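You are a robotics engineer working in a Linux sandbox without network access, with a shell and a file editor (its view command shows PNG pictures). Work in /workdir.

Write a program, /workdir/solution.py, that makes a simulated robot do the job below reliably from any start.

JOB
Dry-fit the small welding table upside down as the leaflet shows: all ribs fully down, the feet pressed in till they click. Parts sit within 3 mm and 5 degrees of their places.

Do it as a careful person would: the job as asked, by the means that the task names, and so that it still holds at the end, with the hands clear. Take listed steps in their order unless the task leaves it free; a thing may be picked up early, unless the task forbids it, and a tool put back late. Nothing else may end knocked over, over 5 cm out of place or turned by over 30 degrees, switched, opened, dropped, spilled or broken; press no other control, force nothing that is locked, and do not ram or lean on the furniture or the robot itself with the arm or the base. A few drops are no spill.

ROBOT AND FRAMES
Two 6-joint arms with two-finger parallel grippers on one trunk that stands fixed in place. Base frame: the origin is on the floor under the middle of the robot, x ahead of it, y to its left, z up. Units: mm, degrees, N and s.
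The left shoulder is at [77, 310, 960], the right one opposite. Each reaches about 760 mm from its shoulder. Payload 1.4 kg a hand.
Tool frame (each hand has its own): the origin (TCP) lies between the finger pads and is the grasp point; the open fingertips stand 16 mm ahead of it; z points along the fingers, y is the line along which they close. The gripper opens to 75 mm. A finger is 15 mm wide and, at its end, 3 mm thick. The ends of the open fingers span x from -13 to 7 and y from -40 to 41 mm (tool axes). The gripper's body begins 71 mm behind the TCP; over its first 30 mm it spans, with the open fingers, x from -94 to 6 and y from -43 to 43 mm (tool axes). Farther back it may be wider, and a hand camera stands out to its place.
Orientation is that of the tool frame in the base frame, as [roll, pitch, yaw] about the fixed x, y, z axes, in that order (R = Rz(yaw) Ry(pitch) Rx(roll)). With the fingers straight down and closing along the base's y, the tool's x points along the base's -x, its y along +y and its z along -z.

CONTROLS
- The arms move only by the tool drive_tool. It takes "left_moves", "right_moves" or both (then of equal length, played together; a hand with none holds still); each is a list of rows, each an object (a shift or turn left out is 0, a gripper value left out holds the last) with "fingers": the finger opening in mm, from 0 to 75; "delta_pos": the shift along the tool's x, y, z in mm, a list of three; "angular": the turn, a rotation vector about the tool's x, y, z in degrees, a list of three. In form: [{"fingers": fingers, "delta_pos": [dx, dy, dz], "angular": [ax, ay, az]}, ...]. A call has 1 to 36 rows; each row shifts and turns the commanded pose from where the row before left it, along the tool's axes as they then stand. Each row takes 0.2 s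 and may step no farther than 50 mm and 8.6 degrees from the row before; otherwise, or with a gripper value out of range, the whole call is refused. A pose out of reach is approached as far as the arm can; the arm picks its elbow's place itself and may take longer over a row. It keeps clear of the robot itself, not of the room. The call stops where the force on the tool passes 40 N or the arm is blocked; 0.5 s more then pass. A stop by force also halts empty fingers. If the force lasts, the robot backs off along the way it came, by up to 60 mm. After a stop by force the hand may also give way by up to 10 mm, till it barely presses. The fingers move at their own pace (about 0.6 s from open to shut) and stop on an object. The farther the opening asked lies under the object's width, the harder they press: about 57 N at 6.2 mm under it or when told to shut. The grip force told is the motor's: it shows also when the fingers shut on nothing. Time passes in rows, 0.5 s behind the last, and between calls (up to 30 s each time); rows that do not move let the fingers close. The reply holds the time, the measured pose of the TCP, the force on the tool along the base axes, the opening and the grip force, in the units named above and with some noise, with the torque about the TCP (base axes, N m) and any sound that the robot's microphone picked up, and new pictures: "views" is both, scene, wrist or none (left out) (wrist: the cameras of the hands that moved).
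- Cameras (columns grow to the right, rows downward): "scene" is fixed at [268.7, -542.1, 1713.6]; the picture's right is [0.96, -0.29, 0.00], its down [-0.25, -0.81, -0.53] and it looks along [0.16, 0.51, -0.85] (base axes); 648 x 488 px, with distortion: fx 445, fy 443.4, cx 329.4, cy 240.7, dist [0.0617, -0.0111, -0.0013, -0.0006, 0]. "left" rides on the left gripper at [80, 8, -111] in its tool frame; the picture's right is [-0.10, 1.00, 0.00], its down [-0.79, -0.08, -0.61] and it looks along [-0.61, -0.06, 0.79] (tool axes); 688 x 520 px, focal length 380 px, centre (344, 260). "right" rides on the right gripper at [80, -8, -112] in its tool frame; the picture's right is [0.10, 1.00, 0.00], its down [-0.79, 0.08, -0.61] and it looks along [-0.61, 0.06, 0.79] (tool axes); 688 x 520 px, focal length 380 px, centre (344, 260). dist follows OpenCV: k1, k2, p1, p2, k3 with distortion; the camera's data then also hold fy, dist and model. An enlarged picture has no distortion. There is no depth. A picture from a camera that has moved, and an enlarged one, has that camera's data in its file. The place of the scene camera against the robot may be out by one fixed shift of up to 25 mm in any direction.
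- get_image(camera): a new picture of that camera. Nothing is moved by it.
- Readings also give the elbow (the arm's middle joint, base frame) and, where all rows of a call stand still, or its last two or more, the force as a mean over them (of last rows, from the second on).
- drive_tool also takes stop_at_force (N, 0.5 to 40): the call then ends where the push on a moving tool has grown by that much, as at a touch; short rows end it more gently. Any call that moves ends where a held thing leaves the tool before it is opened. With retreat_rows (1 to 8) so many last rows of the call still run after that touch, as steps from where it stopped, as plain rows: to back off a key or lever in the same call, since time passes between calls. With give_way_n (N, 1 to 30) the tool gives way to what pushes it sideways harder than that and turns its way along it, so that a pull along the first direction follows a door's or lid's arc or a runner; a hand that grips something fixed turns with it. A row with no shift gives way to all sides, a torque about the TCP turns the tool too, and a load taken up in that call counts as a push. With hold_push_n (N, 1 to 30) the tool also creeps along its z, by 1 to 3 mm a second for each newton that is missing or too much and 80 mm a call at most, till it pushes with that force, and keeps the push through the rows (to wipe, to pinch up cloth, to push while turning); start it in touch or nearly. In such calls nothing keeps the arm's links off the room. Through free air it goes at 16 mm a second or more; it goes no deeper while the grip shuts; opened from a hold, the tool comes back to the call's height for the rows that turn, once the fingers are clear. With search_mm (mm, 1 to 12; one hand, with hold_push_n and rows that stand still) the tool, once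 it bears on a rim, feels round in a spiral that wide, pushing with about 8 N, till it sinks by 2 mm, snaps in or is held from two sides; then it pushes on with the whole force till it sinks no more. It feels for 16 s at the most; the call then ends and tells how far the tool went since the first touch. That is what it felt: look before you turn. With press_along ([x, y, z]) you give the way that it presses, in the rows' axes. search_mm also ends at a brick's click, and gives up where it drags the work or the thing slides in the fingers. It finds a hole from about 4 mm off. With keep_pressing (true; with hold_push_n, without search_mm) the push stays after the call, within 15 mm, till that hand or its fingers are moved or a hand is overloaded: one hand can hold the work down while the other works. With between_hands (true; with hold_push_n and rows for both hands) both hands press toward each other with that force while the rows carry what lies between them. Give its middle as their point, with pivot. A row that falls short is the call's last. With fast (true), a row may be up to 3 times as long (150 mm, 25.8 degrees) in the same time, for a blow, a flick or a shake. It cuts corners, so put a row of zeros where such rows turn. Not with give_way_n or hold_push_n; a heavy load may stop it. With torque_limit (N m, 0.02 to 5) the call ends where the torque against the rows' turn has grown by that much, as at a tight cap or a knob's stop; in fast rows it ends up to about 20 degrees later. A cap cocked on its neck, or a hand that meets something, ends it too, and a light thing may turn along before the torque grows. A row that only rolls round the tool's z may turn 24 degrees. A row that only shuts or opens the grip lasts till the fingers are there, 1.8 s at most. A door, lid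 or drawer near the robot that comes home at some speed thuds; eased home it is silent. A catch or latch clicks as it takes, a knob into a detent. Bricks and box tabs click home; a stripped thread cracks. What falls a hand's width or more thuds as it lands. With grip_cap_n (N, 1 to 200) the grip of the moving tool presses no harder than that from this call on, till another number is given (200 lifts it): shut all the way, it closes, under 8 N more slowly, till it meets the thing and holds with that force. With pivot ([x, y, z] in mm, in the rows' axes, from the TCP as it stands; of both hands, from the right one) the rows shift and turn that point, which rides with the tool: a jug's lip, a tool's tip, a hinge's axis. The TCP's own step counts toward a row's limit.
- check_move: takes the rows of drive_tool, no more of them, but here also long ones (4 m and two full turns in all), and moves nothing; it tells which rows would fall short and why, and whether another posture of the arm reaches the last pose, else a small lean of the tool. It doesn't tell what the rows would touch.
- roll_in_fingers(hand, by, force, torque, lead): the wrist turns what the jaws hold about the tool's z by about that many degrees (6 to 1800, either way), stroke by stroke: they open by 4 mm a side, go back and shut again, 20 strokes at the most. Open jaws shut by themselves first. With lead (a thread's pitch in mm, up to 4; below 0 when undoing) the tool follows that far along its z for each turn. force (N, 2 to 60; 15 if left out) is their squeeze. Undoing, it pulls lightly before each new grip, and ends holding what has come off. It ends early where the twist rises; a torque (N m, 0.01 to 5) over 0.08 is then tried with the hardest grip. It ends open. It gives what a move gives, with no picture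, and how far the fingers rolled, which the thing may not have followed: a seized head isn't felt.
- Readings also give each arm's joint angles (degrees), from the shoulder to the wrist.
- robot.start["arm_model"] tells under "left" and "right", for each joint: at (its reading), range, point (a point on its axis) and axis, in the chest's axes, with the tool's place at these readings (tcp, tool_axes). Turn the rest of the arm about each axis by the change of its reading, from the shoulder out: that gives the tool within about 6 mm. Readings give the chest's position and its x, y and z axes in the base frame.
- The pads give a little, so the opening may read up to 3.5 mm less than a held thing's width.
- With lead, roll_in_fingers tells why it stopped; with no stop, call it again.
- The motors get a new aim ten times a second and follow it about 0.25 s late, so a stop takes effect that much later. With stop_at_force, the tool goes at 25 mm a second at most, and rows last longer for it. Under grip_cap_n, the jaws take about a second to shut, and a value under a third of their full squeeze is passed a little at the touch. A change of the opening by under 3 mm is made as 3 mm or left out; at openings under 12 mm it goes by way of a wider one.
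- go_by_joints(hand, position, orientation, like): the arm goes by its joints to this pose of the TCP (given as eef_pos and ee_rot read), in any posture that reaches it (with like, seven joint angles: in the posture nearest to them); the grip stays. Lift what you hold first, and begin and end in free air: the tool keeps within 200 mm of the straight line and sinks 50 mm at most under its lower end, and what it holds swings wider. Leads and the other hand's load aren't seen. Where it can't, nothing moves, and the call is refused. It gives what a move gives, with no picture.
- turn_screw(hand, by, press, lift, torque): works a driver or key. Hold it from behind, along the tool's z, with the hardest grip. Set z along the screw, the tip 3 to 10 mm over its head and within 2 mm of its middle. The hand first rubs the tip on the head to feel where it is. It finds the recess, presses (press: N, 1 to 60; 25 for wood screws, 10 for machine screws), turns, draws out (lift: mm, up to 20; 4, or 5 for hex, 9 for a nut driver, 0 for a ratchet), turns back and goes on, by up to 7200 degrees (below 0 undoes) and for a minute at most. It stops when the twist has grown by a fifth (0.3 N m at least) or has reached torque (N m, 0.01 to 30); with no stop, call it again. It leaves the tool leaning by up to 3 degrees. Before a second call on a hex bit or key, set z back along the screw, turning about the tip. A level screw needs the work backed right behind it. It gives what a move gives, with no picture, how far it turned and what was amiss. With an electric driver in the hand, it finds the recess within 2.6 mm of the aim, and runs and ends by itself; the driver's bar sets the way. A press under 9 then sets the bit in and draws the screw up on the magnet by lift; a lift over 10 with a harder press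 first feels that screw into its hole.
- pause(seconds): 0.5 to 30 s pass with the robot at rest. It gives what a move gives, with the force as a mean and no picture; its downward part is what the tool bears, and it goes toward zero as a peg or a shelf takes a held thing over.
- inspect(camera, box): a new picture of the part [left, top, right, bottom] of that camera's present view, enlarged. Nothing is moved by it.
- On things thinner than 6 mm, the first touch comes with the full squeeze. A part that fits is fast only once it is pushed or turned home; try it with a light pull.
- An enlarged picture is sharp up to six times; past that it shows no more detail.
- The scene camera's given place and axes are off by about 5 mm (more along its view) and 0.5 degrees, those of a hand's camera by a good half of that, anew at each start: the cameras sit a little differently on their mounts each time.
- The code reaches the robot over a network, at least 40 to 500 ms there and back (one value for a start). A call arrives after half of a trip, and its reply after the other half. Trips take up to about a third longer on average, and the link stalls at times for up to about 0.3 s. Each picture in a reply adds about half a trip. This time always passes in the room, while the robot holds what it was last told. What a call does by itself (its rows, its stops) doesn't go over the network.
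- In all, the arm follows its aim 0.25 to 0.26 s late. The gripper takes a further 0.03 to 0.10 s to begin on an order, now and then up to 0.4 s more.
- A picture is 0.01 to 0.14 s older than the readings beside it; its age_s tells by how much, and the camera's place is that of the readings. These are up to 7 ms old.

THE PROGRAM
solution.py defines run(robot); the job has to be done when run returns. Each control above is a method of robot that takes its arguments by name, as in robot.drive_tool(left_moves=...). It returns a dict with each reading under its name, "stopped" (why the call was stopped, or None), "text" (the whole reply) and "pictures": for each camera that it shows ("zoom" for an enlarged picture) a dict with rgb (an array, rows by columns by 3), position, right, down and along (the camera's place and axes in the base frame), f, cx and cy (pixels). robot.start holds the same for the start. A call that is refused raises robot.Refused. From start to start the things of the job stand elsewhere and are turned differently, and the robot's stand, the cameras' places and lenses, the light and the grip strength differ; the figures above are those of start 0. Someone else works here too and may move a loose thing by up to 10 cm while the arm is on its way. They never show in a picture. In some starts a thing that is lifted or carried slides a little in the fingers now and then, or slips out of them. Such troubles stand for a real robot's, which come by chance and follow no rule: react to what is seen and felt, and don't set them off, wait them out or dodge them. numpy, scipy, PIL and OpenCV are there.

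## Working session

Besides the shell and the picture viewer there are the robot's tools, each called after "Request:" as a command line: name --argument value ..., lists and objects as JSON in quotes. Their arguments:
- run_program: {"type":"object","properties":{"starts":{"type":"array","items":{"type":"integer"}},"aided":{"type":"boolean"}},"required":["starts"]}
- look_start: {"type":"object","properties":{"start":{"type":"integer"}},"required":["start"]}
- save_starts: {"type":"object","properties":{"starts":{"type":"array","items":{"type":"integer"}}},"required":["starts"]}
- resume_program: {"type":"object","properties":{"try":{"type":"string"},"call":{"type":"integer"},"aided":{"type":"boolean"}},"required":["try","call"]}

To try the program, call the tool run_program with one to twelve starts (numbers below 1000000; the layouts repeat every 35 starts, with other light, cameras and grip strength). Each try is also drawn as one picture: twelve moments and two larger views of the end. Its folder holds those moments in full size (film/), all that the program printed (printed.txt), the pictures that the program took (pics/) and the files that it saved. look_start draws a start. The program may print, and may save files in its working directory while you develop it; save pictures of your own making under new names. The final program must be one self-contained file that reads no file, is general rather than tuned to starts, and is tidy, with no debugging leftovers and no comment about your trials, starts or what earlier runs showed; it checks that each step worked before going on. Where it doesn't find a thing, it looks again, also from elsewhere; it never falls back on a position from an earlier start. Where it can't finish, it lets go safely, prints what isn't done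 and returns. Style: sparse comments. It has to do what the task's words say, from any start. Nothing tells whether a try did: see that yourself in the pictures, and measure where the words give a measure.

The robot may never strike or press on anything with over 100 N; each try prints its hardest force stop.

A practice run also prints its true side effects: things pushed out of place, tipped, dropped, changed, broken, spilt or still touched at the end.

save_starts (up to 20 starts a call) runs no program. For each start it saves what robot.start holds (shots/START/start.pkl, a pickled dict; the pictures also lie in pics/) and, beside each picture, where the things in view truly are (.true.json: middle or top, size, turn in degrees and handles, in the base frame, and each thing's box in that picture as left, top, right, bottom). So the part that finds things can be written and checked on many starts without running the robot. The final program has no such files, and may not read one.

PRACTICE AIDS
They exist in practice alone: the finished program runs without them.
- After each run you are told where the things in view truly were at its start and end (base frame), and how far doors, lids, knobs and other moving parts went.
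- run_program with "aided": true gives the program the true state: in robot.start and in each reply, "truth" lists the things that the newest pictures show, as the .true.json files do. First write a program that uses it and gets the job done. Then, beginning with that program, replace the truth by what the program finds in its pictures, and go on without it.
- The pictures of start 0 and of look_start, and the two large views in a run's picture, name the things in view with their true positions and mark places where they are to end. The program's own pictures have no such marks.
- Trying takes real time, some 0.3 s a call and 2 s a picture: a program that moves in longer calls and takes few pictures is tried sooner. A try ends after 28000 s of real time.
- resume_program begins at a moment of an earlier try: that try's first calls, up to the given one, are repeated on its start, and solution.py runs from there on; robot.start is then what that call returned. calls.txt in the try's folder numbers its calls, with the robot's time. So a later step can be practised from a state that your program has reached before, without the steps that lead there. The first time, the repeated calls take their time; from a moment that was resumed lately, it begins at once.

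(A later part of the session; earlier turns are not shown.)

View /tmp/m.png

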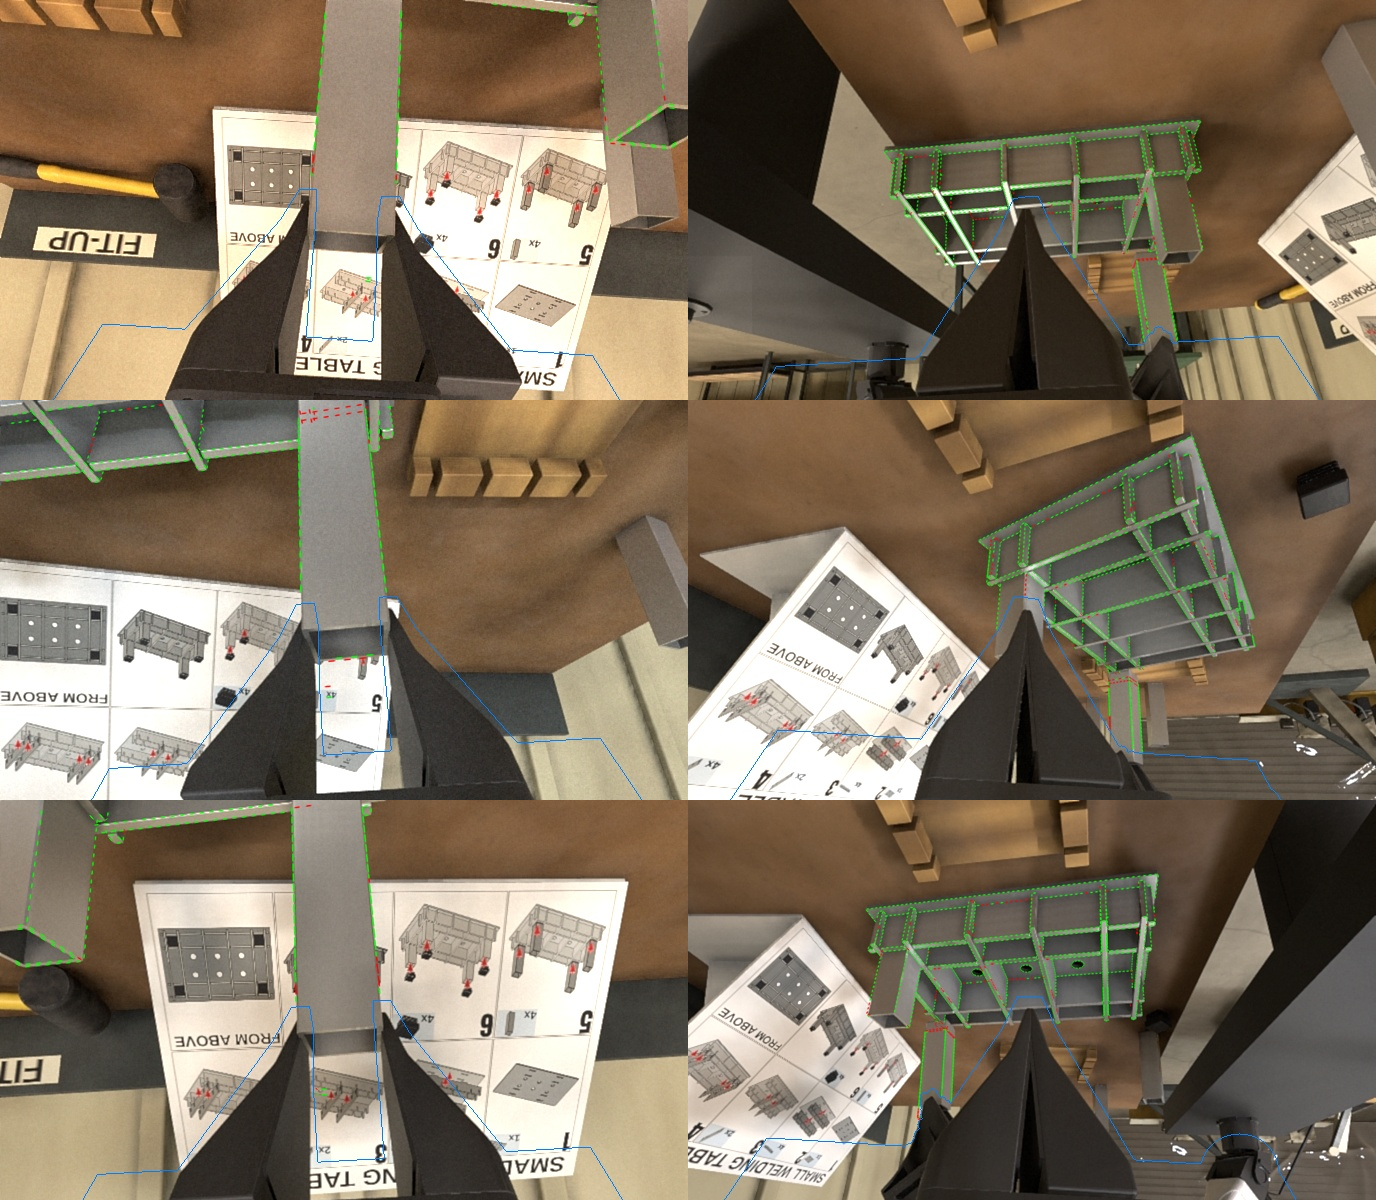

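```bash
cd /workdir && grep -nE 'HOP|held leg|seen|TROUBLE|lowered|landed|pushed|upright|gripped' runs/057_start264/log.txt | grep -n -A70 'HOP leg' | head -130 | cut -c1-220
```

```text
85:525:493 1352 HOP leg left True 6.25 [470.7 363.4 861.1] [489.6 9.0 866.0] [-2.5 -30.0] 30.00 [0.0 0.0 0.0]
86-531:499 1376 gripped 29.60 [0.2 0.3 0.4 0.1 0.1 -0.2]
87-537:505 1394 held leg 0.91 79.45 [-1.3 -0.5 2.4 0.9 -0.3 0.6] [0.3 0.2 0.2 0.1 0.2 0.5] #156 #157
88-538:505 1394 held leg 0.92 79.90 [-1.4 -0.5 2.5 0.9 -0.4 0.8] [0.4 0.2 0.2 0.1 0.2 0.6] #156 #157
89-544:509 1403 held leg 0.91 79.24 [0.3 -0.1 -0.2 0.1 0.1 0.4] [0.3 0.1 0.2 0.1 0.2 0.4] #158 #159
90-545:509 1403 held leg 0.92 79.24 [0.4 -0.1 -0.3 0.1 0.2 0.5] [0.4 0.2 0.2 0.1 0.2 0.5] #158 #159
91-550:513 1417 landed [0.8 0.2 40.3 -2.9 -2.8 0.1]
92-551:514 1421 pushed [-0.9 1.9 36.6 -2.8 -2.5 0.2]
93-552:515 1424 upright [-1.9 1.3 26.3 0.2 0.6 0.1]
94-553:516 1426 lowered [-1.6 0.9 8.4 0.1 0.4 0.1]
95-554:517 1427 lowered [-1.4 0.9 1.4 0.0 0.1 -0.1]
96-557:519 1427 held leg 0.91 43.57 [-0.4 -0.2 -0.8 0.0 -0.5 0.1] [0.4 0.2 0.2 0.2 0.3 0.4] #160 #161
97-558:519 1427 held leg 0.95 43.23 [-2.3 0.0 0.4 -0.3 -2.7 0.2] [0.4 0.2 0.3 0.2 0.3 0.6] #160 #161
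98-559:519 1427 seen [-0.8 1.5 -0.1 -0.0 0.4 -0.2]
99:565:524 1438 HOP leg right True 10.25 [476.7 102.9 861.2] [481.6 -124.5 866.0] [-3.2 -40.0] 30.00 [0.0 0.0 0.0]
100-571:531 1463 gripped 29.40 [0.2 0.1 0.5 0.1 0.1 -0.0]
101-577:536 1481 held leg 0.90 62.34 [2.8 0.3 0.2 -0.2 -0.0 -0.4] [0.5 0.3 0.4 0.2 0.4 0.7] #165 #166
102-578:536 1481 held leg 0.88 62.31 [3.7 0.4 -1.4 -0.4 0.6 -0.9] [0.5 0.3 0.4 0.2 0.4 0.7] #165 #166
103-585:541 1494 held leg 0.91 63.62 [0.2 0.2 0.2 -0.1 0.3 0.2] [0.4 0.2 0.5 0.1 0.3 0.6] #167 #168
104-586:541 1494 held leg 0.89 66.36 [0.3 0.2 -2.8 -0.1 0.4 0.2] [0.4 0.2 0.6 0.1 0.4 0.6] #167 #168
105-591:545 1508 landed [0.0 -0.2 41.3 2.7 -2.8 -0.0]
106-592:546 1512 pushed [-1.7 -3.3 37.6 2.5 -2.6 -0.4]
107-593:547 1515 upright [-2.9 -1.7 27.2 -0.1 0.7 -0.2]
108-594:548 1517 lowered [-2.2 -1.6 12.9 0.1 0.6 -0.2]
109-595:549 1518 lowered [0.0 -0.7 11.9 0.0 -0.4 0.2]
110-596:550 1522 lowered [3.0 -1.4 12.7 -0.4 -0.7 0.1]
111-597:551 1527 lowered [3.3 -1.1 12.8 -0.4 -0.7 -0.0]
112-600:553 1527 held leg 0.82 44.61 [-0.8 -0.1 0.1 0.1 1.1 -0.2] [0.4 0.2 0.7 0.2 0.5 0.5] #169 #170
113-601:553 1527 held leg 0.78 44.75 [-0.9 0.0 -2.8 -0.0 1.4 -0.2] [0.6 0.2 0.7 0.2 0.6 0.7] #169 #170
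114-602:553 1527 seen [0.7 -1.1 11.6 -0.1 0.8 0.1]
115-610:560 1543 held leg 0.87 64.07 [1.3 -0.0 -1.3 0.3 0.1 0.1] [0.4 0.2 0.5 0.1 0.3 0.5] #171 #172
116-611:560 1543 held leg 0.87 64.04 [1.8 -0.0 -3.4 0.3 0.5 0.1] [0.4 0.2 0.8 0.2 0.4 0.6] #171 #172
117-616:564 1558 landed [-0.1 0.5 41.8 2.8 -2.9 -0.1]
118-617:565 1561 pushed [-1.1 -1.8 38.2 2.8 -2.7 -0.3]
119-618:566 1565 upright [-2.3 -1.0 29.0 0.0 0.4 -0.4]
120-619:567 1566 lowered [-1.9 0.1 12.4 0.1 0.3 -0.2]
121-620:568 1568 lowered [0.8 -0.0 11.0 -0.0 -0.4 0.1]
122-621:569 1572 lowered [2.3 -0.4 11.3 -0.3 -0.6 -0.0]
123-622:570 1576 lowered [3.7 -0.6 11.4 -0.1 -0.9 -0.2]
124-625:572 1576 held leg 0.86 43.07 [-1.6 -0.1 0.2 -0.1 0.5 -0.1] [0.4 0.2 0.5 0.2 0.4 0.5] #173 #174
125-626:572 1576 held leg 0.91 43.60 [-2.4 -0.2 -7.5 -0.1 -0.1 -0.1] [0.5 0.2 1.2 0.2 0.6 0.6] #173 #174
126-627:572 1576 seen [1.2 -1.1 10.3 -0.0 0.2 -0.1]
127-632:576 1586 held leg 0.94 60.90 [1.0 -0.1 -1.3 0.3 -0.1 -0.1] [0.4 0.2 0.4 0.1 0.3 0.5] #175 #176
128-638:580 1595 held leg 0.91 65.08 [0.4 0.0 0.8 -0.0 0.5 0.3] [0.4 0.2 0.3 0.1 0.3 0.5] #177 #178
129-639:580 1595 held leg 0.94 66.66 [0.5 0.1 -3.3 -0.0 0.7 0.4] [0.4 0.2 0.5 0.2 0.3 0.6] #177 #178
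130-644:584 1610 landed [0.3 -0.1 41.4 2.8 -2.7 -0.0]
131-645:585 1613 pushed [-0.8 -1.6 37.4 2.9 -2.7 -0.2]
132-646:586 1616 upright [-2.5 -0.5 28.0 0.2 0.5 -0.3]
133-647:587 1618 lowered [-2.1 -0.2 11.2 0.3 0.4 -0.3]
134-648:588 1620 lowered [0.5 0.4 10.0 0.0 -0.5 0.2]
135-649:589 1624 lowered [3.4 0.1 10.5 -0.0 -0.9 -0.1]
136-650:590 1628 lowered [3.3 -0.3 10.6 -0.1 -0.9 -0.3]
137-653:592 1628 held leg 0.84 48.35 [-1.0 0.0 -0.2 -0.3 0.6 -0.6] [0.4 0.2 0.6 0.2 0.4 0.5] #179 #180
138-654:592 1628 held leg 0.93 55.44 [-1.2 0.0 7.2 -0.4 0.5 -0.8] [0.6 0.2 0.2 0.2 0.6 0.6] #179 #180
139-655:592 1628 seen [1.3 -1.3 16.8 -0.3 -0.0 -0.8]
140-663:599 1644 held leg 0.86 71.73 [1.3 -0.0 0.1 0.3 0.5 0.3] [0.4 0.2 0.2 0.1 0.3 0.5] #181 #182
141-664:599 1644 held leg 0.93 58.94 [1.8 0.0 -6.4 0.4 0.9 0.4] [0.4 0.2 0.8 0.2 0.4 0.6] #181 #182
142-670:604 1660 landed [0.2 -0.8 40.6 2.8 -2.7 -0.1]
143-671:605 1664 pushed [-1.5 -1.8 38.8 2.9 -2.6 -0.6]
144-672:606 1667 upright [-3.5 -1.0 28.9 0.2 0.8 -0.3]
145-673:607 1668 lowered [-2.6 -0.7 12.3 0.2 0.6 -0.1]
146-674:608 1670 lowered [0.5 -0.1 11.0 -0.1 -0.1 0.2]
147-675:609 1674 lowered [2.7 0.1 11.5 -0.1 -0.7 -0.2]
148-676:610 1678 lowered [3.1 -0.4 11.5 -0.2 -0.8 -0.2]
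149-679:612 1678 held leg 0.73 52.67 [-0.8 -0.0 -0.5 -0.2 0.8 -0.5] [0.4 0.2 0.4 0.2 0.4 0.6] #183 #184
150-680:612 1678 held leg 0.87 61.51 [0.4 -0.0 5.8 -0.3 2.1 -0.7] [0.4 0.3 0.1 0.2 0.3 0.7] #183 #184
151-681:612 1678 seen [-0.6 -1.2 16.3 -0.2 1.6 -0.5]
152-682:613 1682 TROUBLE Snag('a part does not go in') [<FrameSummary file solution.py, line 2470 in advance>] 
153-684:614 1682 held leg 0.81 41.27 [0.2 0.2 0.0 -0.1 -0.7 -0.1] [0.5 0.2 0.1 0.2 0.4 0.7] #185
154-685:614 1682 held leg 1.00 28.00 [-1.8 -0.1 -11.1 0.4 -3.8 0.0] [1.5 0.3 0.4 0.2 1.4 0.8] #185
155-687:617 1691 held leg 0.70 30.38 [1.5 0.1 -0.2 0.4 -2.1 -0.1] [1.2 0.3 0.3 0.2 1.2 0.8] #186
156-688:617 1691 held leg 0.99 34.51 [4.0 0.3 -5.8 0.3 -5.2 -0.1] [1.3 0.3 0.4 0.2 1.1 1.0] #186
157:692:622 1708 HOP leg right True 5.16 [306.2 91.7 860.4] [481.7 -124.7 866.0] [-2.5 -30.0] 30.00 [0.0 0.0 0.0]
158-697:627 1725 gripped 29.60 [2.2 0.2 1.4 -0.3 0.3 0.1]
159-704:631 1735 TROUBLE Trouble('the part or the plate is out of sight') [<FrameSummary file solution.py, line 2470 in advance>] 
160-709:656 1785 TROUBLE Trouble('the plate was not found') [] 
161-714:681 1831 TROUBLE Trouble('the plate was not found') [] 
162-719:707 1877 held leg 0.93 49.06 [-1.4 0.9 -1.6 -0.3 -0.0 -0.2] [0.6 0.2 0.3 0.1 0.2 0.7] #223
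163-720:707 1877 held leg 0.89 50.41 [-1.4 1.0 -1.7 -0.3 -0.0 0.2] [0.7 0.2 0.4 0.1 0.3 0.9] #223
164-722:709 1886 held leg 0.93 49.06 [-0.5 0.1 0.2 -0.1 -0.2 0.1] [0.5 0.2 0.3 0.1 0.2 0.6] #224
165-723:709 1886 held leg 0.96 47.74 [-2.2 -0.2 0.5 0.1 -1.0 -0.0] [0.7 0.2 0.4 0.1 0.3 0.7] #224
166:727:714 1903 HOP leg right True 4.09 [370.9 -356.8 860.6] [451.5 -55.5 866.0] [-1.7 -20.0] 30.00 [0.0 0.0 0.0]
167-732:719 1920 gripped 29.40 [0.7 -0.4 0.6 -0.1 0.1 0.0]
168-738:725 1938 held leg 0.87 69.44 [-1.5 0.3 1.0 0.1 -0.4 0.4] [0.3 0.2 0.2 0.1 0.1 0.7] #226 #227
169-739:725 1938 held leg 0.86 69.42 [-1.8 0.3 1.2 0.1 -0.5 0.4] [0.3 0.2 0.3 0.1 0.2 0.7] #226 #227
170-744:728 1943 held leg 0.88 66.28 [0.3 0.1 -0.2 -0.1 0.1 0.2] [0.3 0.2 0.2 0.1 0.1 0.6] #228 #229
171-745:728 1943 held leg 0.86 67.21 [0.5 0.1 -0.4 -0.1 0.2 0.2] [0.4 0.2 0.3 0.1 0.2 0.5] #228 #229
172-750:732 1958 landed [0.7 0.6 39.4 2.9 -3.0 0.1]
173-751:733 1961 pushed [-5.7 -5.1 33.9 2.2 -1.7 -0.4]
174-752:734 1964 upright [-5.1 -2.2 24.2 -0.5 1.2 -0.1]
175-753:735 1966 lowered [-5.6 -2.3 5.7 -0.4 0.9 -0.2]
176-754:736 1968 lowered [-5.8 -2.9 -3.5 -0.5 1.1 -0.2]
177-757:738 1968 held leg 0.80 43.55 [0.5 -0.2 -0.4 0.3 0.6 0.0] [0.4 0.2 0.2 0.2 0.3 0.6] #230 #231
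178-758:738 1968 held leg 0.90 40.94 [2.3 -0.1 -1.6 0.1 0.1 -0.2] [0.4 0.2 0.3 0.2 0.3 0.7] #230 #231
179-759:738 1968 seen [2.1 0.6 -5.8 -0.4 0.9 1.6]
180-767:743 1979 TROUBLE Snag('a part is not fully down') [<FrameSummary file solution.py, line 2470 in advance>] 
181:769:743 1979 HOP leg right True 10.03 [448.1 -57.8 861.9] [448.7 -58.3 866.0] [0.9 10.0] 30.00 [0.0 0.0 0.0]
182-774:748 1998 gripped 29.60 [-0.1 -0.2 0.5 0.2 -0.0 -0.1]
183-784:756 2016 held leg 0.91 69.94 [-0.9 -1.0 2.9 0.0 0.3 -0.2] [0.2 0.2 0.3 0.2 0.1 0.6] #235 #236
184-785:756 2016 held leg 0.89 70.32 [-1.3 -0.7 3.6 -0.6 1.9 -0.3] [0.2 0.2 0.3 0.2 0.1 0.6] #235 #236
185-790:759 2021 held leg 0.92 50.56 [0.1 0.0 -0.3 0.4 -0.1 0.1] [0.2 0.2 0.3 0.2 0.1 0.5] #237 #238
186-791:759 2021 held leg 0.87 51.55 [1.7 0.5 0.6 -0.6 2.5 0.3] [0.2 0.2 0.3 0.2 0.1 0.6] #237 #238
187-794:761 2028 landed [0.4 -1.5 37.5 2.4 2.5 0.2]
188-795:762 2032 pushed [2.3 -1.5 34.7 2.4 2.5 -0.2]
189-796:763 2035 upright [0.9 -1.8 23.2 -0.6 -0.1 -0.1]
190-797:764 2037 lowered [0.0 -2.5 5.1 -0.4 -0.2 -0.1]
191-798:765 2038 lowered [0.6 -2.3 -4.5 -0.3 -0.1 -0.1]
192-801:767 2038 held leg 0.83 30.30 [0.3 0.1 -0.7 0.2 -0.0 -0.2] [0.2 0.2 0.4 0.3 0.4 0.5] #239 #240
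193-802:767 2038 held leg 0.84 30.12 [1.0 0.6 -1.9 0.0 -0.2 -0.4] [0.3 0.3 0.6 0.3 0.5 0.6] #239 #240
194-803:767 2038 seen [1.0 -1.4 -5.4 -0.2 -0.1 -0.3]
195-809:772 2049 TROUBLE Snag('a part is not fully down') [<FrameSummary file solution.py, line 2470 in advance>] 
196:811:772 2049 HOP leg right True 10.39 [448.9 -59.2 859.8] [449.2 -58.2 866.0] [-3.8 -50.0] 30.00 [0.0 0.0 0.0]
197-817:779 2075 gripped 29.40 [1.0 0.3 -0.6 -0.1 0.1 0.0]
198-828:788 2096 held leg 0.92 57.30 [-2.4 0.2 -0.3 -0.7 -0.5 -0.9] [0.5 0.3 0.6 0.2 0.4 0.6] #244 #245
199-829:788 2096 held leg 0.96 57.63 [-3.2 0.1 -0.4 -0.7 -1.1 -1.1] [0.5 0.3 0.3 0.2 0.4 0.7] #244 #245
200-834:791 2101 held leg 0.91 38.42 [0.7 0.2 0.6 0.3 -0.3 -0.1] [0.5 0.2 0.6 0.2 0.4 0.7] #246 #247
201-835:791 2101 held leg 0.96 51.29 [1.5 0.2 -3.9 0.3 0.3 -0.3] [0.4 0.3 0.1 0.2 0.3 0.8] #246 #247
202-840:795 2116 landed [5.1 2.7 50.3 3.3 -3.8 -0.0]
203-841:796 2119 pushed [4.4 -3.6 50.1 2.5 -4.0 -0.4]
204-842:797 2122 upright [7.1 -0.6 48.9 0.0 -1.7 -0.2]
205-845:799 2122 held leg 0.92 53.36 [-1.0 -0.2 -0.2 0.0 0.0 -0.6] [0.4 0.2 0.7 0.2 0.3 0.6] #248 #249
206-846:799 2122 held leg 0.93 67.76 [-1.6 -0.3 -3.1 0.0 -0.4 -0.9] [0.3 0.2 0.1 0.2 0.3 0.6] #248 #249
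207-847:799 2122 seen [8.2 -2.4 48.3 -0.2 -1.7 -0.7]
208-855:805 2136 held leg 0.91 43.55 [1.2 0.0 -1.6 0.1 -0.2 -0.0] [0.4 0.2 0.3 0.2 0.3 0.6] #250 #251
209-856:805 2136 held leg 0.98 52.45 [2.0 0.1 -4.3 0.1 0.4 0.0] [0.4 0.2 0.1 0.2 0.3 0.8] #250 #251
210-860:808 2147 landed [3.4 2.7 46.4 3.3 -3.4 0.1]
211-861:809 2151 pushed [1.5 -2.5 45.9 2.5 -3.3 -0.1]
212-862:810 2154 upright [3.3 -0.7 44.9 -0.1 -0.9 -0.0]
213-863:811 2155 lowered [8.6 0.6 44.2 0.2 -1.7 -0.1]
214-866:813 2155 held leg 0.93 67.78 [-1.4 -0.1 0.1 -0.1 0.0 -0.4] [0.3 0.2 0.1 0.1 0.2 0.6] #252 #253
```

```bash
cd /workdir && cat ed.py && cat src/tail.py && cat src/exp_mix.py src/exp_slip.py && sed -n 1,265p src/fit.py
```

```text
def sub(f,*pairs):
    f='/workdir/src/'+f; s=open(f).read()
    for a,b in zip(pairs[::2],pairs[1::2]):
        assert s.count(a)==1,(f,a,s.count(a))
        s=s.replace(a,b)
    open(f,'w').write(s)
def cut(f,a,b,new):
    f='/workdir/src/'+f; s=open(f).read(); i=s.index(a); j=s.index(b,i) if b else len(s)
    open(f,'w').write(s[:i]+new+s[j:])


import re, pickle, os, sys, time, traceback, types, json
np.set_printoptions(precision=2, suppress=True, linewidth=250)
cv2.setNumThreads(1)
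CONF = json.load(open('/workdir/conf.json'))
_S = dict(calls=0, pic=0, time=0.0, log=None, events=[])


def _draw(v):
    im = cv2.convertScaleAbs(np.ascontiguousarray(v.rgb[..., ::-1]), alpha=1.4)
    cv2.drawContours(im, cv2.findContours((~v.clear).astype(np.uint8), cv2.RETR_LIST, cv2.CHAIN_APPROX_SIMPLE)[0], -1, (255, 128, 0), 1)
    for e in v.drawn:
        for uv, a, g in zip(*e):
            cv2.line(im, tuple(np.round((uv - a * .2) * 16).astype(int)), tuple(np.round((uv + a * .2) * 16).astype(int)), (0, 255, 0) if g else (0, 0, 255), 1, cv2.LINE_AA, 4)
    return im


_view = View.__init__


def _init(v, *a):
    _view(v, *a); v.drawn, v.number = [], _S['pic']


View.__init__ = _init


def note(*a):
    if _S['log'] is None:
        _S['log'] = open('log.txt', 'w'); os.makedirs('ov', exist_ok=True)
    out = []
    for x in a:
        if isinstance(x, list) and x and isinstance(x[0], Edges):
            for e in x:
                if len(e.uv):
                    t = e.linear([])[0]
                    e.view.drawn.append((e.uv + e.normal * t[:, None], e.along, ((np.abs(e.peak - t[:, None]) < 1.2) & (e.strength > .2)).any(1)))
                cv2.imwrite('ov/%03d.jpg' % e.view.number, _draw(e.view)); out.append('#%d' % e.view.number)
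        elif isinstance(x, (float, np.floating)): out.append('%.2f' % x)
        elif isinstance(x, np.ndarray): out.append('[' + ' '.join('%.1f' % y for y in x.ravel()) + ']')
        elif isinstance(x, tuple): out.append(' '.join('%.2f' % y for y in x))
        else: out.append(str(x))
    _S['log'].write('%d %.0f ' % (_S['calls'], _S['time']) + ' '.join(out) + '\n'); _S['log'].flush()


class _Robot:
    def __init__(s, robot): s.r, s.start, s.Refused = robot, robot.start, robot.Refused

    def __getattr__(s, name):
        def call(**k):
            _S['calls'] += 1
            try: r = getattr(s.r, name)(**k)
            except s.Refused as e:
                note('REFUSED', name, str(e)[:200]); raise
            _S['time'] = r.get('time', _S['time']); _S['pic'] += len(r.get('pictures') or ())
            extra = [l for l in r['text'].split('\n') if not re.match(r'(left|right)_(eef|ee_|ft_|wrist|finger|joint|elbow|mean)|chest|time|(left|right) joints allow|stops so far|$', l)]
            if r.get('stopped') or (name not in ('get_image', 'inspect') and extra): note('REPLY', name, r.get('stopped'), '|'.join(extra)[:500])
            return r
        return call


class _P(pickle.Pickler):
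    def persistent_id(s, o):
        if isinstance(o, _Robot): return 'robot'
        if isinstance(o, np.ndarray) and o.shape == (520, 688, 3): return 'x'
        if isinstance(o, type) and globals().get(o.__name__) is o and o.__module__ == __name__: return 'c' + o.__name__
        if isinstance(o, Shape):
            for k, v in SHAPES.items():
                if v is o: return 's' + k


def checkpoint(job):
    os.makedirs('ck', exist_ok=True)
    with open('ck/%d.pkl' % _S['calls'], 'wb') as f: _P(f).dump((job, _S['calls'], _S['pic']))


def restore(path, robot=None):
    class U(pickle.Unpickler):
        def persistent_load(s, k): return robot if k == 'robot' else None if k == 'x' else globals()[k[1:]] if k[0] == 'c' else SHAPES[k[1:]]
    return U(open(path, 'rb')).load()


_run = run
_picture = Arm.picture


def _logged(a):
    p = _picture(a)
    _S['events'].append(dict(pic=_S['pic'], hand=a.hand, q=a.q, effort=a.effort, slack=a.slack, gap=a.gap, theta=a.theta, held=a.held and (a.held.kind, a.held.T)))
    pickle.dump(_S['events'], open('events.pkl', 'wb'))
    return p


Arm.picture = _logged


def run(robot):
    robot = _Robot(robot); t0 = time.process_time()
    try:
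        if CONF.get('resume'):
            job, _S['calls'], _S['pic'] = min((restore('/workdir/runs/' + p + '.pkl', robot) for p in CONF['resume']), key=lambda r: sum(np.abs(a.fk(a.q)[:3, 3] - robot.start[a.hand + '_eef_pos']).sum() for a in r[0].arms))
            exec(CONF.get('exec', ''), globals(), locals())
            if CONF.get('exp'): exec(open(CONF['exp']).read(), globals()); experiment(robot, job)
            else: job.assemble()
        elif CONF.get('exp'):
            exec(open(CONF['exp']).read(), globals()); experiment(robot)
        else:
            _run(robot)
    except Exception:
        note('CRASH', traceback.format_exc()); print(traceback.format_exc()[-60:])
    note('END cpu', time.process_time() - t0)
exec(open('/workdir/src/exp_slip.py').read().replace("doom[hop.arm] = int(rng.uniform(4, 22) if rng.random() < .6 else rng.uniform(22, 50))", "doom[hop.arm] = int(rng.uniform(*CONF['rows']))"))
def experiment(robot, job=None):
    mode = CONF['modes'][int(os.getcwd().split('start')[-1].split('/')[0]) % len(CONF['modes'])] if 'start' in os.getcwd() else CONF['modes'][int(abs(robot.start['left_eef_pos'][0] * 10)) % len(CONF['modes'])]
    note('MODE', mode, os.getcwd())
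    if mode in 'CD':
        CONF['p'], CONF['rows'] = ({'foot': 0.7}, (40, 100)) if mode == 'C' else ({'leg': 0.6, 'cross': 0.25}, (50, 130))
        inject(robot)
    else:
        advance, real, state = Job.advance, Job.check_end, {}
        def adv(self):
            if 'victim' not in state and sum(p.kind == 'leg' for p in self.scene.fitted) == 2:
                v = state['victim'] = [p for p in self.scene.loose if p.kind == 'leg'][0]; v.T = v.T @ END_OVER_END; note('FLIPPED')
            advance(self)
        def lazy(self, leg):
            if mode == 'B' and leg is state.get('victim') and not leg.parent and 'done' not in state:
                state['done'] = leg.checked = True; note('SKIPPED')
            else: real(self, leg)
        Job.advance, Job.check_end = adv, lazy
    job = Job(robot)
    job.assemble(); job.finish()
def inject(robot):
    rng = np.random.default_rng(int(abs(robot.start['left_eef_pos'][0] * 1000 + robot.start['right_eef_pos'][1] * 77)) + CONF.get('seed', 0))
    take, drive, doom = Job.take, Arm.drive, {}
    def doomed(self, hop):
        first = hop.part.parent is None and hop.part.hops <= 1
        take(self, hop)
        doom.clear()
        if first and rng.random() < CONF['p'].get(hop.part.kind, 0):
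            doom[hop.arm] = int(rng.uniform(4, 22) if rng.random() < .6 else rng.uniform(22, 50))
    def slipping(self, rows, shaken=False, **o):
        if self.held and self in doom:
            n = doom[self]
            if n < len(rows):
                del doom[self]
                rows = rows[:n + 3]; rows[n]['fingers'] = min(round(self.gap + 14), 75)
                self.read(self.robot.drive_tool(**{self.hand + '_moves': rows}))
                part = self.let_go()
                note('FORCED', part.kind, part.middle)
                self.sync(); self.line(self.tool.T @ BACK); self.grip(0)
                raise Lost(part)
            doom[self] -= len(rows)
        return drive(self, rows, shaken, **o)
    Job.take, Arm.drive = doomed, slipping


def experiment(robot, job=None):
    if CONF.get('p'): inject(robot)
    if CONF.get('ribs'): del STEPS[3:]
    job = job or Job(robot)
    job.assemble(); job.finish()


def twist(T):
    return np.r_[T[:3, 3], rotv(T)]


def spread(*sigmas):
    return np.diag(np.square(np.array(sigmas, float)))


def pivoting(T, cov):
    """The covariance of a pose that varies along the axes and about the origin of a frame T fixed in it."""
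    A = np.eye(6)
    A[:3, 3:] = np.radians(np.cross(np.eye(3), T[:3, 3]))
    A = A @ block_diag(T[:3, :3], T[:3, :3])
    return A @ cov @ A.T


class Node:
    """A pose on its parent, with the value and covariance (own axes, mm and degrees) expected of it."""

    def __init__(self, T, cov=None, parent=None):
        self.parent = parent
        self.expect(T, cov)

    def expect(self, T, cov):
        self.T, self.T0, self.cov, self.post = T.copy(), T.copy(), cov, cov

    def chain(self):
        return (self.parent.chain() if self.parent else []) + [self]

    @property
    def world(self):
        return self.parent.world @ self.T if self.parent else self.T


class Part(Node):
    def __init__(self, kind, T, cov=None, parent=None, shape=None):
        super().__init__(T, cov, parent)
        self.kind, self.shape = kind, shape or SHAPES[kind]
        self.latched = self.checked = False
        self.searches = self.hops = self.presses = 0

    @property
    def middle(self):
        return apply(self.world, self.shape.hull.mean(0))


def gripper_hulls(gap):
    """Convex pieces of the fingers and the gripper's body, in the tool frame."""
    levels = [(16.5, -4, 3), (-6, -16, 7.5), (-58, -70, 24), (-72, -94, 26)]
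    hulls = [[(x, y, z) for x in (-94, 14) for y in (-52, 52) for z in (-62, -90)]]
    for side in (-1, 1):
        for pair in zip(levels, levels[1:]):
            hulls.append([(x, side * (gap / 2 + y), z) for z, back, thick in pair for x in (back, 7) for y in (0, thick)])
    return np.array(hulls, float)


class View:
    """A hand camera's picture; tool is the node of that hand's true pose."""

    def __init__(self, picture, tool, mount, gap):
        self.rgb, self.tool, self.mount = picture['rgb'], tool, mount
        self.f, self.centre = picture['f'], np.array([picture['cx'], picture['cy']]) - 0.5
        self.log = cv2.GaussianBlur(np.log(self.rgb.astype(np.float32) + 12), (0, 0), 0.7)
        self.size = np.array(self.rgb.shape[1::-1])
        mask = np.zeros(self.rgb.shape[:2], np.uint8)
        for hull in gripper_hulls(gap):
            cv2.fillConvexPoly(mask, cv2.convexHull(self.pixels(apply(inv(mount), hull)).astype(np.int32)), 1)
        grow = 2 * int(self.f / 65) + 1
        self.clear = cv2.dilate(mask, np.ones((grow, grow), np.uint8)) == 0

    @property
    def camera(self):
        return self.tool.world @ self.mount

    def pixels(self, P):
        return self.centre + self.f * P[..., :2] / np.maximum(P[..., 2:], 5)

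    def project(self, P):
        return self.pixels(apply(inv(self.camera), P))

    def cover(self, centres, radii):
        """Blanks out some balls."""
        P, mask = apply(inv(self.camera), centres), np.zeros(self.clear.shape, np.uint8)
        for uv, p, r in zip(self.pixels(P), P, radii):
            if p[2] > r + 10:
                radius = int((r + 2) * self.f * np.linalg.norm(p) / p[2] ** 2) + 2
                cv2.circle(mask, np.clip(uv, -5000, 5000).astype(int), radius, 1, -1)
        self.clear &= mask == 0

    def shows(self, uv, border=3):
        inside = np.all((uv > border) & (uv < self.size - 1 - border), -1)
        ij = np.clip(uv, 0, self.size - 1).astype(int)
        return inside & self.clear[ij[..., 1], ij[..., 0]]


def hidden(P, eye, parts, shrink=0.25):
    """Which of the points P are behind a part when seen from the eye."""
    out = np.zeros(len(P), bool)
    for part in parts:
        U = inv(part.world)
        o, d = apply(U, eye), (P - eye) @ U[:3, :3].T
        d = 1 / np.where(np.abs(d) < 1e-6, 1e-6, d)
        boxes = part.shape.boxes + [[shrink], [-shrink]]
        todo = np.flatnonzero(~out)
        for B in (part.shape.hull[None], boxes):
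            a, b = (B[:, 0] - o) * d[todo, None], (B[:, 1] - o) * d[todo, None]
            near, far = np.minimum(a, b).max(-1), np.maximum(a, b).min(-1)
            todo = todo[((near < far) & (near < 1) & (far > 0)).any(1)]
        out[todo] = True
    return out


class Edges:
    """The edge pieces of some parts that a view should show, and the picture's edges beside each."""

    def __init__(self, view, parts, screens):
        self.view, self.parts = view, parts
        eye, rows = view.camera[:3, 3], [np.zeros((0, 10))]
        for k, part in enumerate(parts):
            S, W = part.shape.pieces, part.world
            ray = apply(inv(W), eye) - S[:, :3]
            a, b = (S[:, 6:9] * ray).sum(1) > 0, (S[:, 9:12] * ray).sum(1) > 0
            S = S[np.choose(S[:, 12].astype(int), [a & b, a | b, a ^ b])]
            rows.append(np.c_[np.full(len(S), k), S[:, :3], apply(W, S[:, :3]), S[:, 3:6] @ W[:3, :3].T])
        R = np.vstack(rows)
        a, b = view.project(R[:, 4:7] - R[:, 7:] / 2), view.project(R[:, 4:7] + R[:, 7:] / 2)
        ahead = apply(inv(view.camera), R[:, 4:7])[:, 2] > 25
        keep = np.flatnonzero(ahead & view.shows(a) & view.shows(b) & (np.linalg.norm(b - a, axis=1) > 1.5))
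        keep = keep[~hidden(R[keep, 4:7], eye, screens)]
        uv, along = view.project(R[keep, 4:7]), (b - a)[keep]
        length = np.linalg.norm(along, axis=1)
        normal = along[:, ::-1] * [-1, 1] / length[:, None]
        i, j = cKDTree(uv).query_pairs(10, output_type='ndarray').T
        apart = np.abs(((uv[j] - uv[i]) * normal[i]).sum(1))
        beside = np.abs(((uv[j] - uv[i]) * along[i]).sum(1)) < 0.6 * length[i] ** 2
        merged = beside & (apart > 0.5) & (apart < 2.2) & (np.abs((normal[i] * normal[j]).sum(1)) > 0.9)
        alone = np.ones(len(keep), bool)
        alone[i[merged]] = alone[j[merged]] = False
        self.owner, self.local = R[keep[alone], 0].astype(int), R[keep[alone], 1:4]
        self.uv, self.along, self.normal = uv[alone], along[alone], normal[alone]
        self.weight = np.clip(length[alone] / 8, 0.25, 1)

    def search(self, reach, keep=6):
        self.peak, self.strength = np.zeros((2, len(self.uv), keep))
        if not len(self.uv):
            return
        t = np.arange(-reach - 2, reach + 3)
        at = self.uv[:, None] + self.normal[:, None] * t[:, None]
        profile = 0
        for s in np.linspace(-0.36, 0.36, 5):
            grid = (at + s * self.along[:, None]).astype(np.float32)
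            profile = profile + cv2.remap(self.view.log, grid, None, cv2.INTER_LINEAR, borderMode=cv2.BORDER_REPLICATE) / 5
        d = (profile[:, 2:] - profile[:, :-2]) / 2
        grey = d.mean(-1)
        g = np.sqrt(grey ** 2 + 2 * ((d - grey[..., None]) ** 2).mean(-1))
        a, b, c = g[:, :-2], g[:, 1:-1], g[:, 2:]
        top = np.where((b > a) & (b >= c) & self.view.shows(at[:, 2:-2], 1), b, 0)
        place = t[2:-2] + 0.5 * (a - c) / np.minimum(a - 2 * b + c, -1e-6)
        best = np.argsort(-top, 1)[:, :keep]
        top = np.take_along_axis(top, best, 1)
        self.peak = np.take_along_axis(place, best, 1)
        self.strength = top ** 2 / (top ** 2 + 0.018 ** 2) * (0.6 + 0.4 * top / (top[:, :1] + 1e-6))

    def linear(self, nodes):
        """How far each piece now lies from where it was sought, and how that changes with the nodes."""
        view, U = self.view, inv(self.view.camera)
        P, J = np.zeros((len(self.uv), 3)), np.zeros((len(self.uv), 6 * len(nodes)))
        for k, part in enumerate(self.parts):
            P[self.owner == k] = apply(U @ part.world, self.local[self.owner == k])
        n = self.normal
        grad = view.f / P[:, 2:] * np.c_[n, -(n * P[:, :2]).sum(1) / P[:, 2]]
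        for i, node in enumerate(nodes):
            sign = np.array([float(node in p.chain()) for p in self.parts])[self.owner] - (node is view.tool)
            M = U @ node.world
            turning = np.radians(np.cross(P - M[:3, 3], grad))
            J[:, 6 * i:6 * i + 6] = sign[:, None] * np.c_[grad @ M[:3, :3], turning @ M[:3, :3]]
        return ((view.pixels(P) - self.uv) * n).sum(1), J

    def support(self):
        """The strength of the picture's edge under each piece."""
        return ((np.abs(self.peak - self.linear([])[0][:, None]) < 1.2) * self.strength).max(1)

    def match(self, parts=None, least=0.2):
        """The share of the pieces that lie on an edge of the picture, and their number."""
        good = self.support() > least
        use = np.isin(self.owner, [k for k, p in enumerate(self.parts) if parts is None or p in parts])
        w = self.weight[use]
        return float(w @ good[use] / max(w.sum(), 1e-6)), float(w.sum())


def best_offset(t0, J, peak, strength, weight, reach, rng):
    """Anneals over the whitened offset z for the most edge under the pieces at t0 + J z."""
    if len(t0) > 350:
        pick = rng.choice(len(t0), 350, replace=False)
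        t0, J, peak, strength, weight = t0[pick], J[pick], peak[pick], strength[pick], weight[pick]
    _, s, Vt = np.linalg.svd(np.vstack([J / np.sqrt(len(J)), 1e-4 * np.eye(J.shape[1])]), full_matrices=False)
    A = (J @ Vt.T).astype(np.float32)
    grid = np.arange(-reach - 3, reach + 3.1, 0.5)
    base = np.arange(len(t0)) * len(grid)
    Z = rng.normal(size=(2500, len(s))) * np.minimum(1, 3 * s) * 1.2
    blur = max(s[0] / 3, 1.2)
    while True:
        table = (strength[..., None] * np.exp(-0.5 * ((grid - peak[..., None]) / blur) ** 2)).max(1)
        table = ((table - 0.5 * table.mean(1, keepdims=True)) * weight[:, None]).astype(np.float32).ravel()
        for _ in range(2):
            index = np.clip((t0 - grid[0] + Z.astype(np.float32) @ A.T) * 2 + 0.5, 0, len(grid) - 1).astype(np.int32)
            score = table[base + index].sum(1) - 0.5 * (Z ** 2).sum(1)
            elite = []
            for i in np.argsort(-score)[:300]:
                if not elite or np.linalg.norm((Z[elite] - Z[i]) * s, axis=1).min() > 0.6 * blur:
                    elite.append(i)
                    if len(elite) == 24:
                        break
            top = Z[elite]
            step = np.minimum(0.55 * blur / s, 0.6)
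            Z = np.vstack([top, np.repeat(top, 36, 0) + rng.normal(size=(36 * len(top), len(s))) * step])
        if blur < 1.0:
            return top[0] @ Vt
        blur /= 1.6


def fit(views, parts, nodes, screens=None):
    """Moves the nodes till the parts' edges lie on those of the views. Returns the views' Edges."""
    screens = parts if screens is None else screens
    cov = block_diag(*[n.cov for n in nodes])
    prior, rng = np.linalg.inv(cov), np.random.default_rng(0)

    def step(delta):
        for n, d in zip(nodes, delta.reshape(-1, 6)):
            n.T = n.T @ frame(d[:3], d[3:])

    def gather(sets):
        t, J = (np.concatenate(x) for x in zip(*[e.linear(nodes) for e in sets]))
        return (t, J, *(np.concatenate([getattr(e, k) for e in sets]) for k in ('peak', 'strength', 'weight')))

    root = np.linalg.cholesky(block_diag(*[n.post for n in nodes]))
    for scale in (1.0, 0.3):
        sets = [Edges(v, parts, screens) for v in views]
        sigma = np.concatenate([np.linalg.norm(e.linear(nodes)[1] @ root, axis=1) for e in sets]) * scale
        if len(sigma) < 4 or np.percentile(sigma, 90) < 0.8:
            break
        reach = int(np.clip(3 * np.percentile(sigma, 90), 6, 90))
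        for e in sets:
            e.search(reach, 6 + reach // 10)
        t, J, peak, strength, weight = gather(sets)
        step(scale * root @ best_offset(t, scale * J @ root, peak, strength, weight, reach, rng))
    for widths in ((2.0, 1.4, 1.0), (1.0, 0.8, 0.7, 0.7)):
        sets = [Edges(v, parts, screens) for v in views]
        for e in sets:
            e.search(6, 4)
        for width in widths:
            t, J, peak, strength, weight = gather(sets)
            off = peak - t[:, None]
            like = strength * np.exp(-0.5 * (off / width) ** 2)
            pick = like.argmax(1)[:, None]
            off, like = np.take_along_axis(off, pick, 1)[:, 0], np.take_along_axis(like, pick, 1)[:, 0]
            w = weight * like / (like + 0.15) / 0.8 ** 2
            H = J.T @ (J * w[:, None]) + prior
            step(np.linalg.solve(H, J.T @ (w * off) - prior @ np.concatenate([twist(inv(n.T0) @ n.T) for n in nodes])))
    post = np.linalg.inv(H)
    for i, n in enumerate(nodes):
        n.post = post[6 * i:6 * i + 6, 6 * i:6 * i + 6]
    return sets
```

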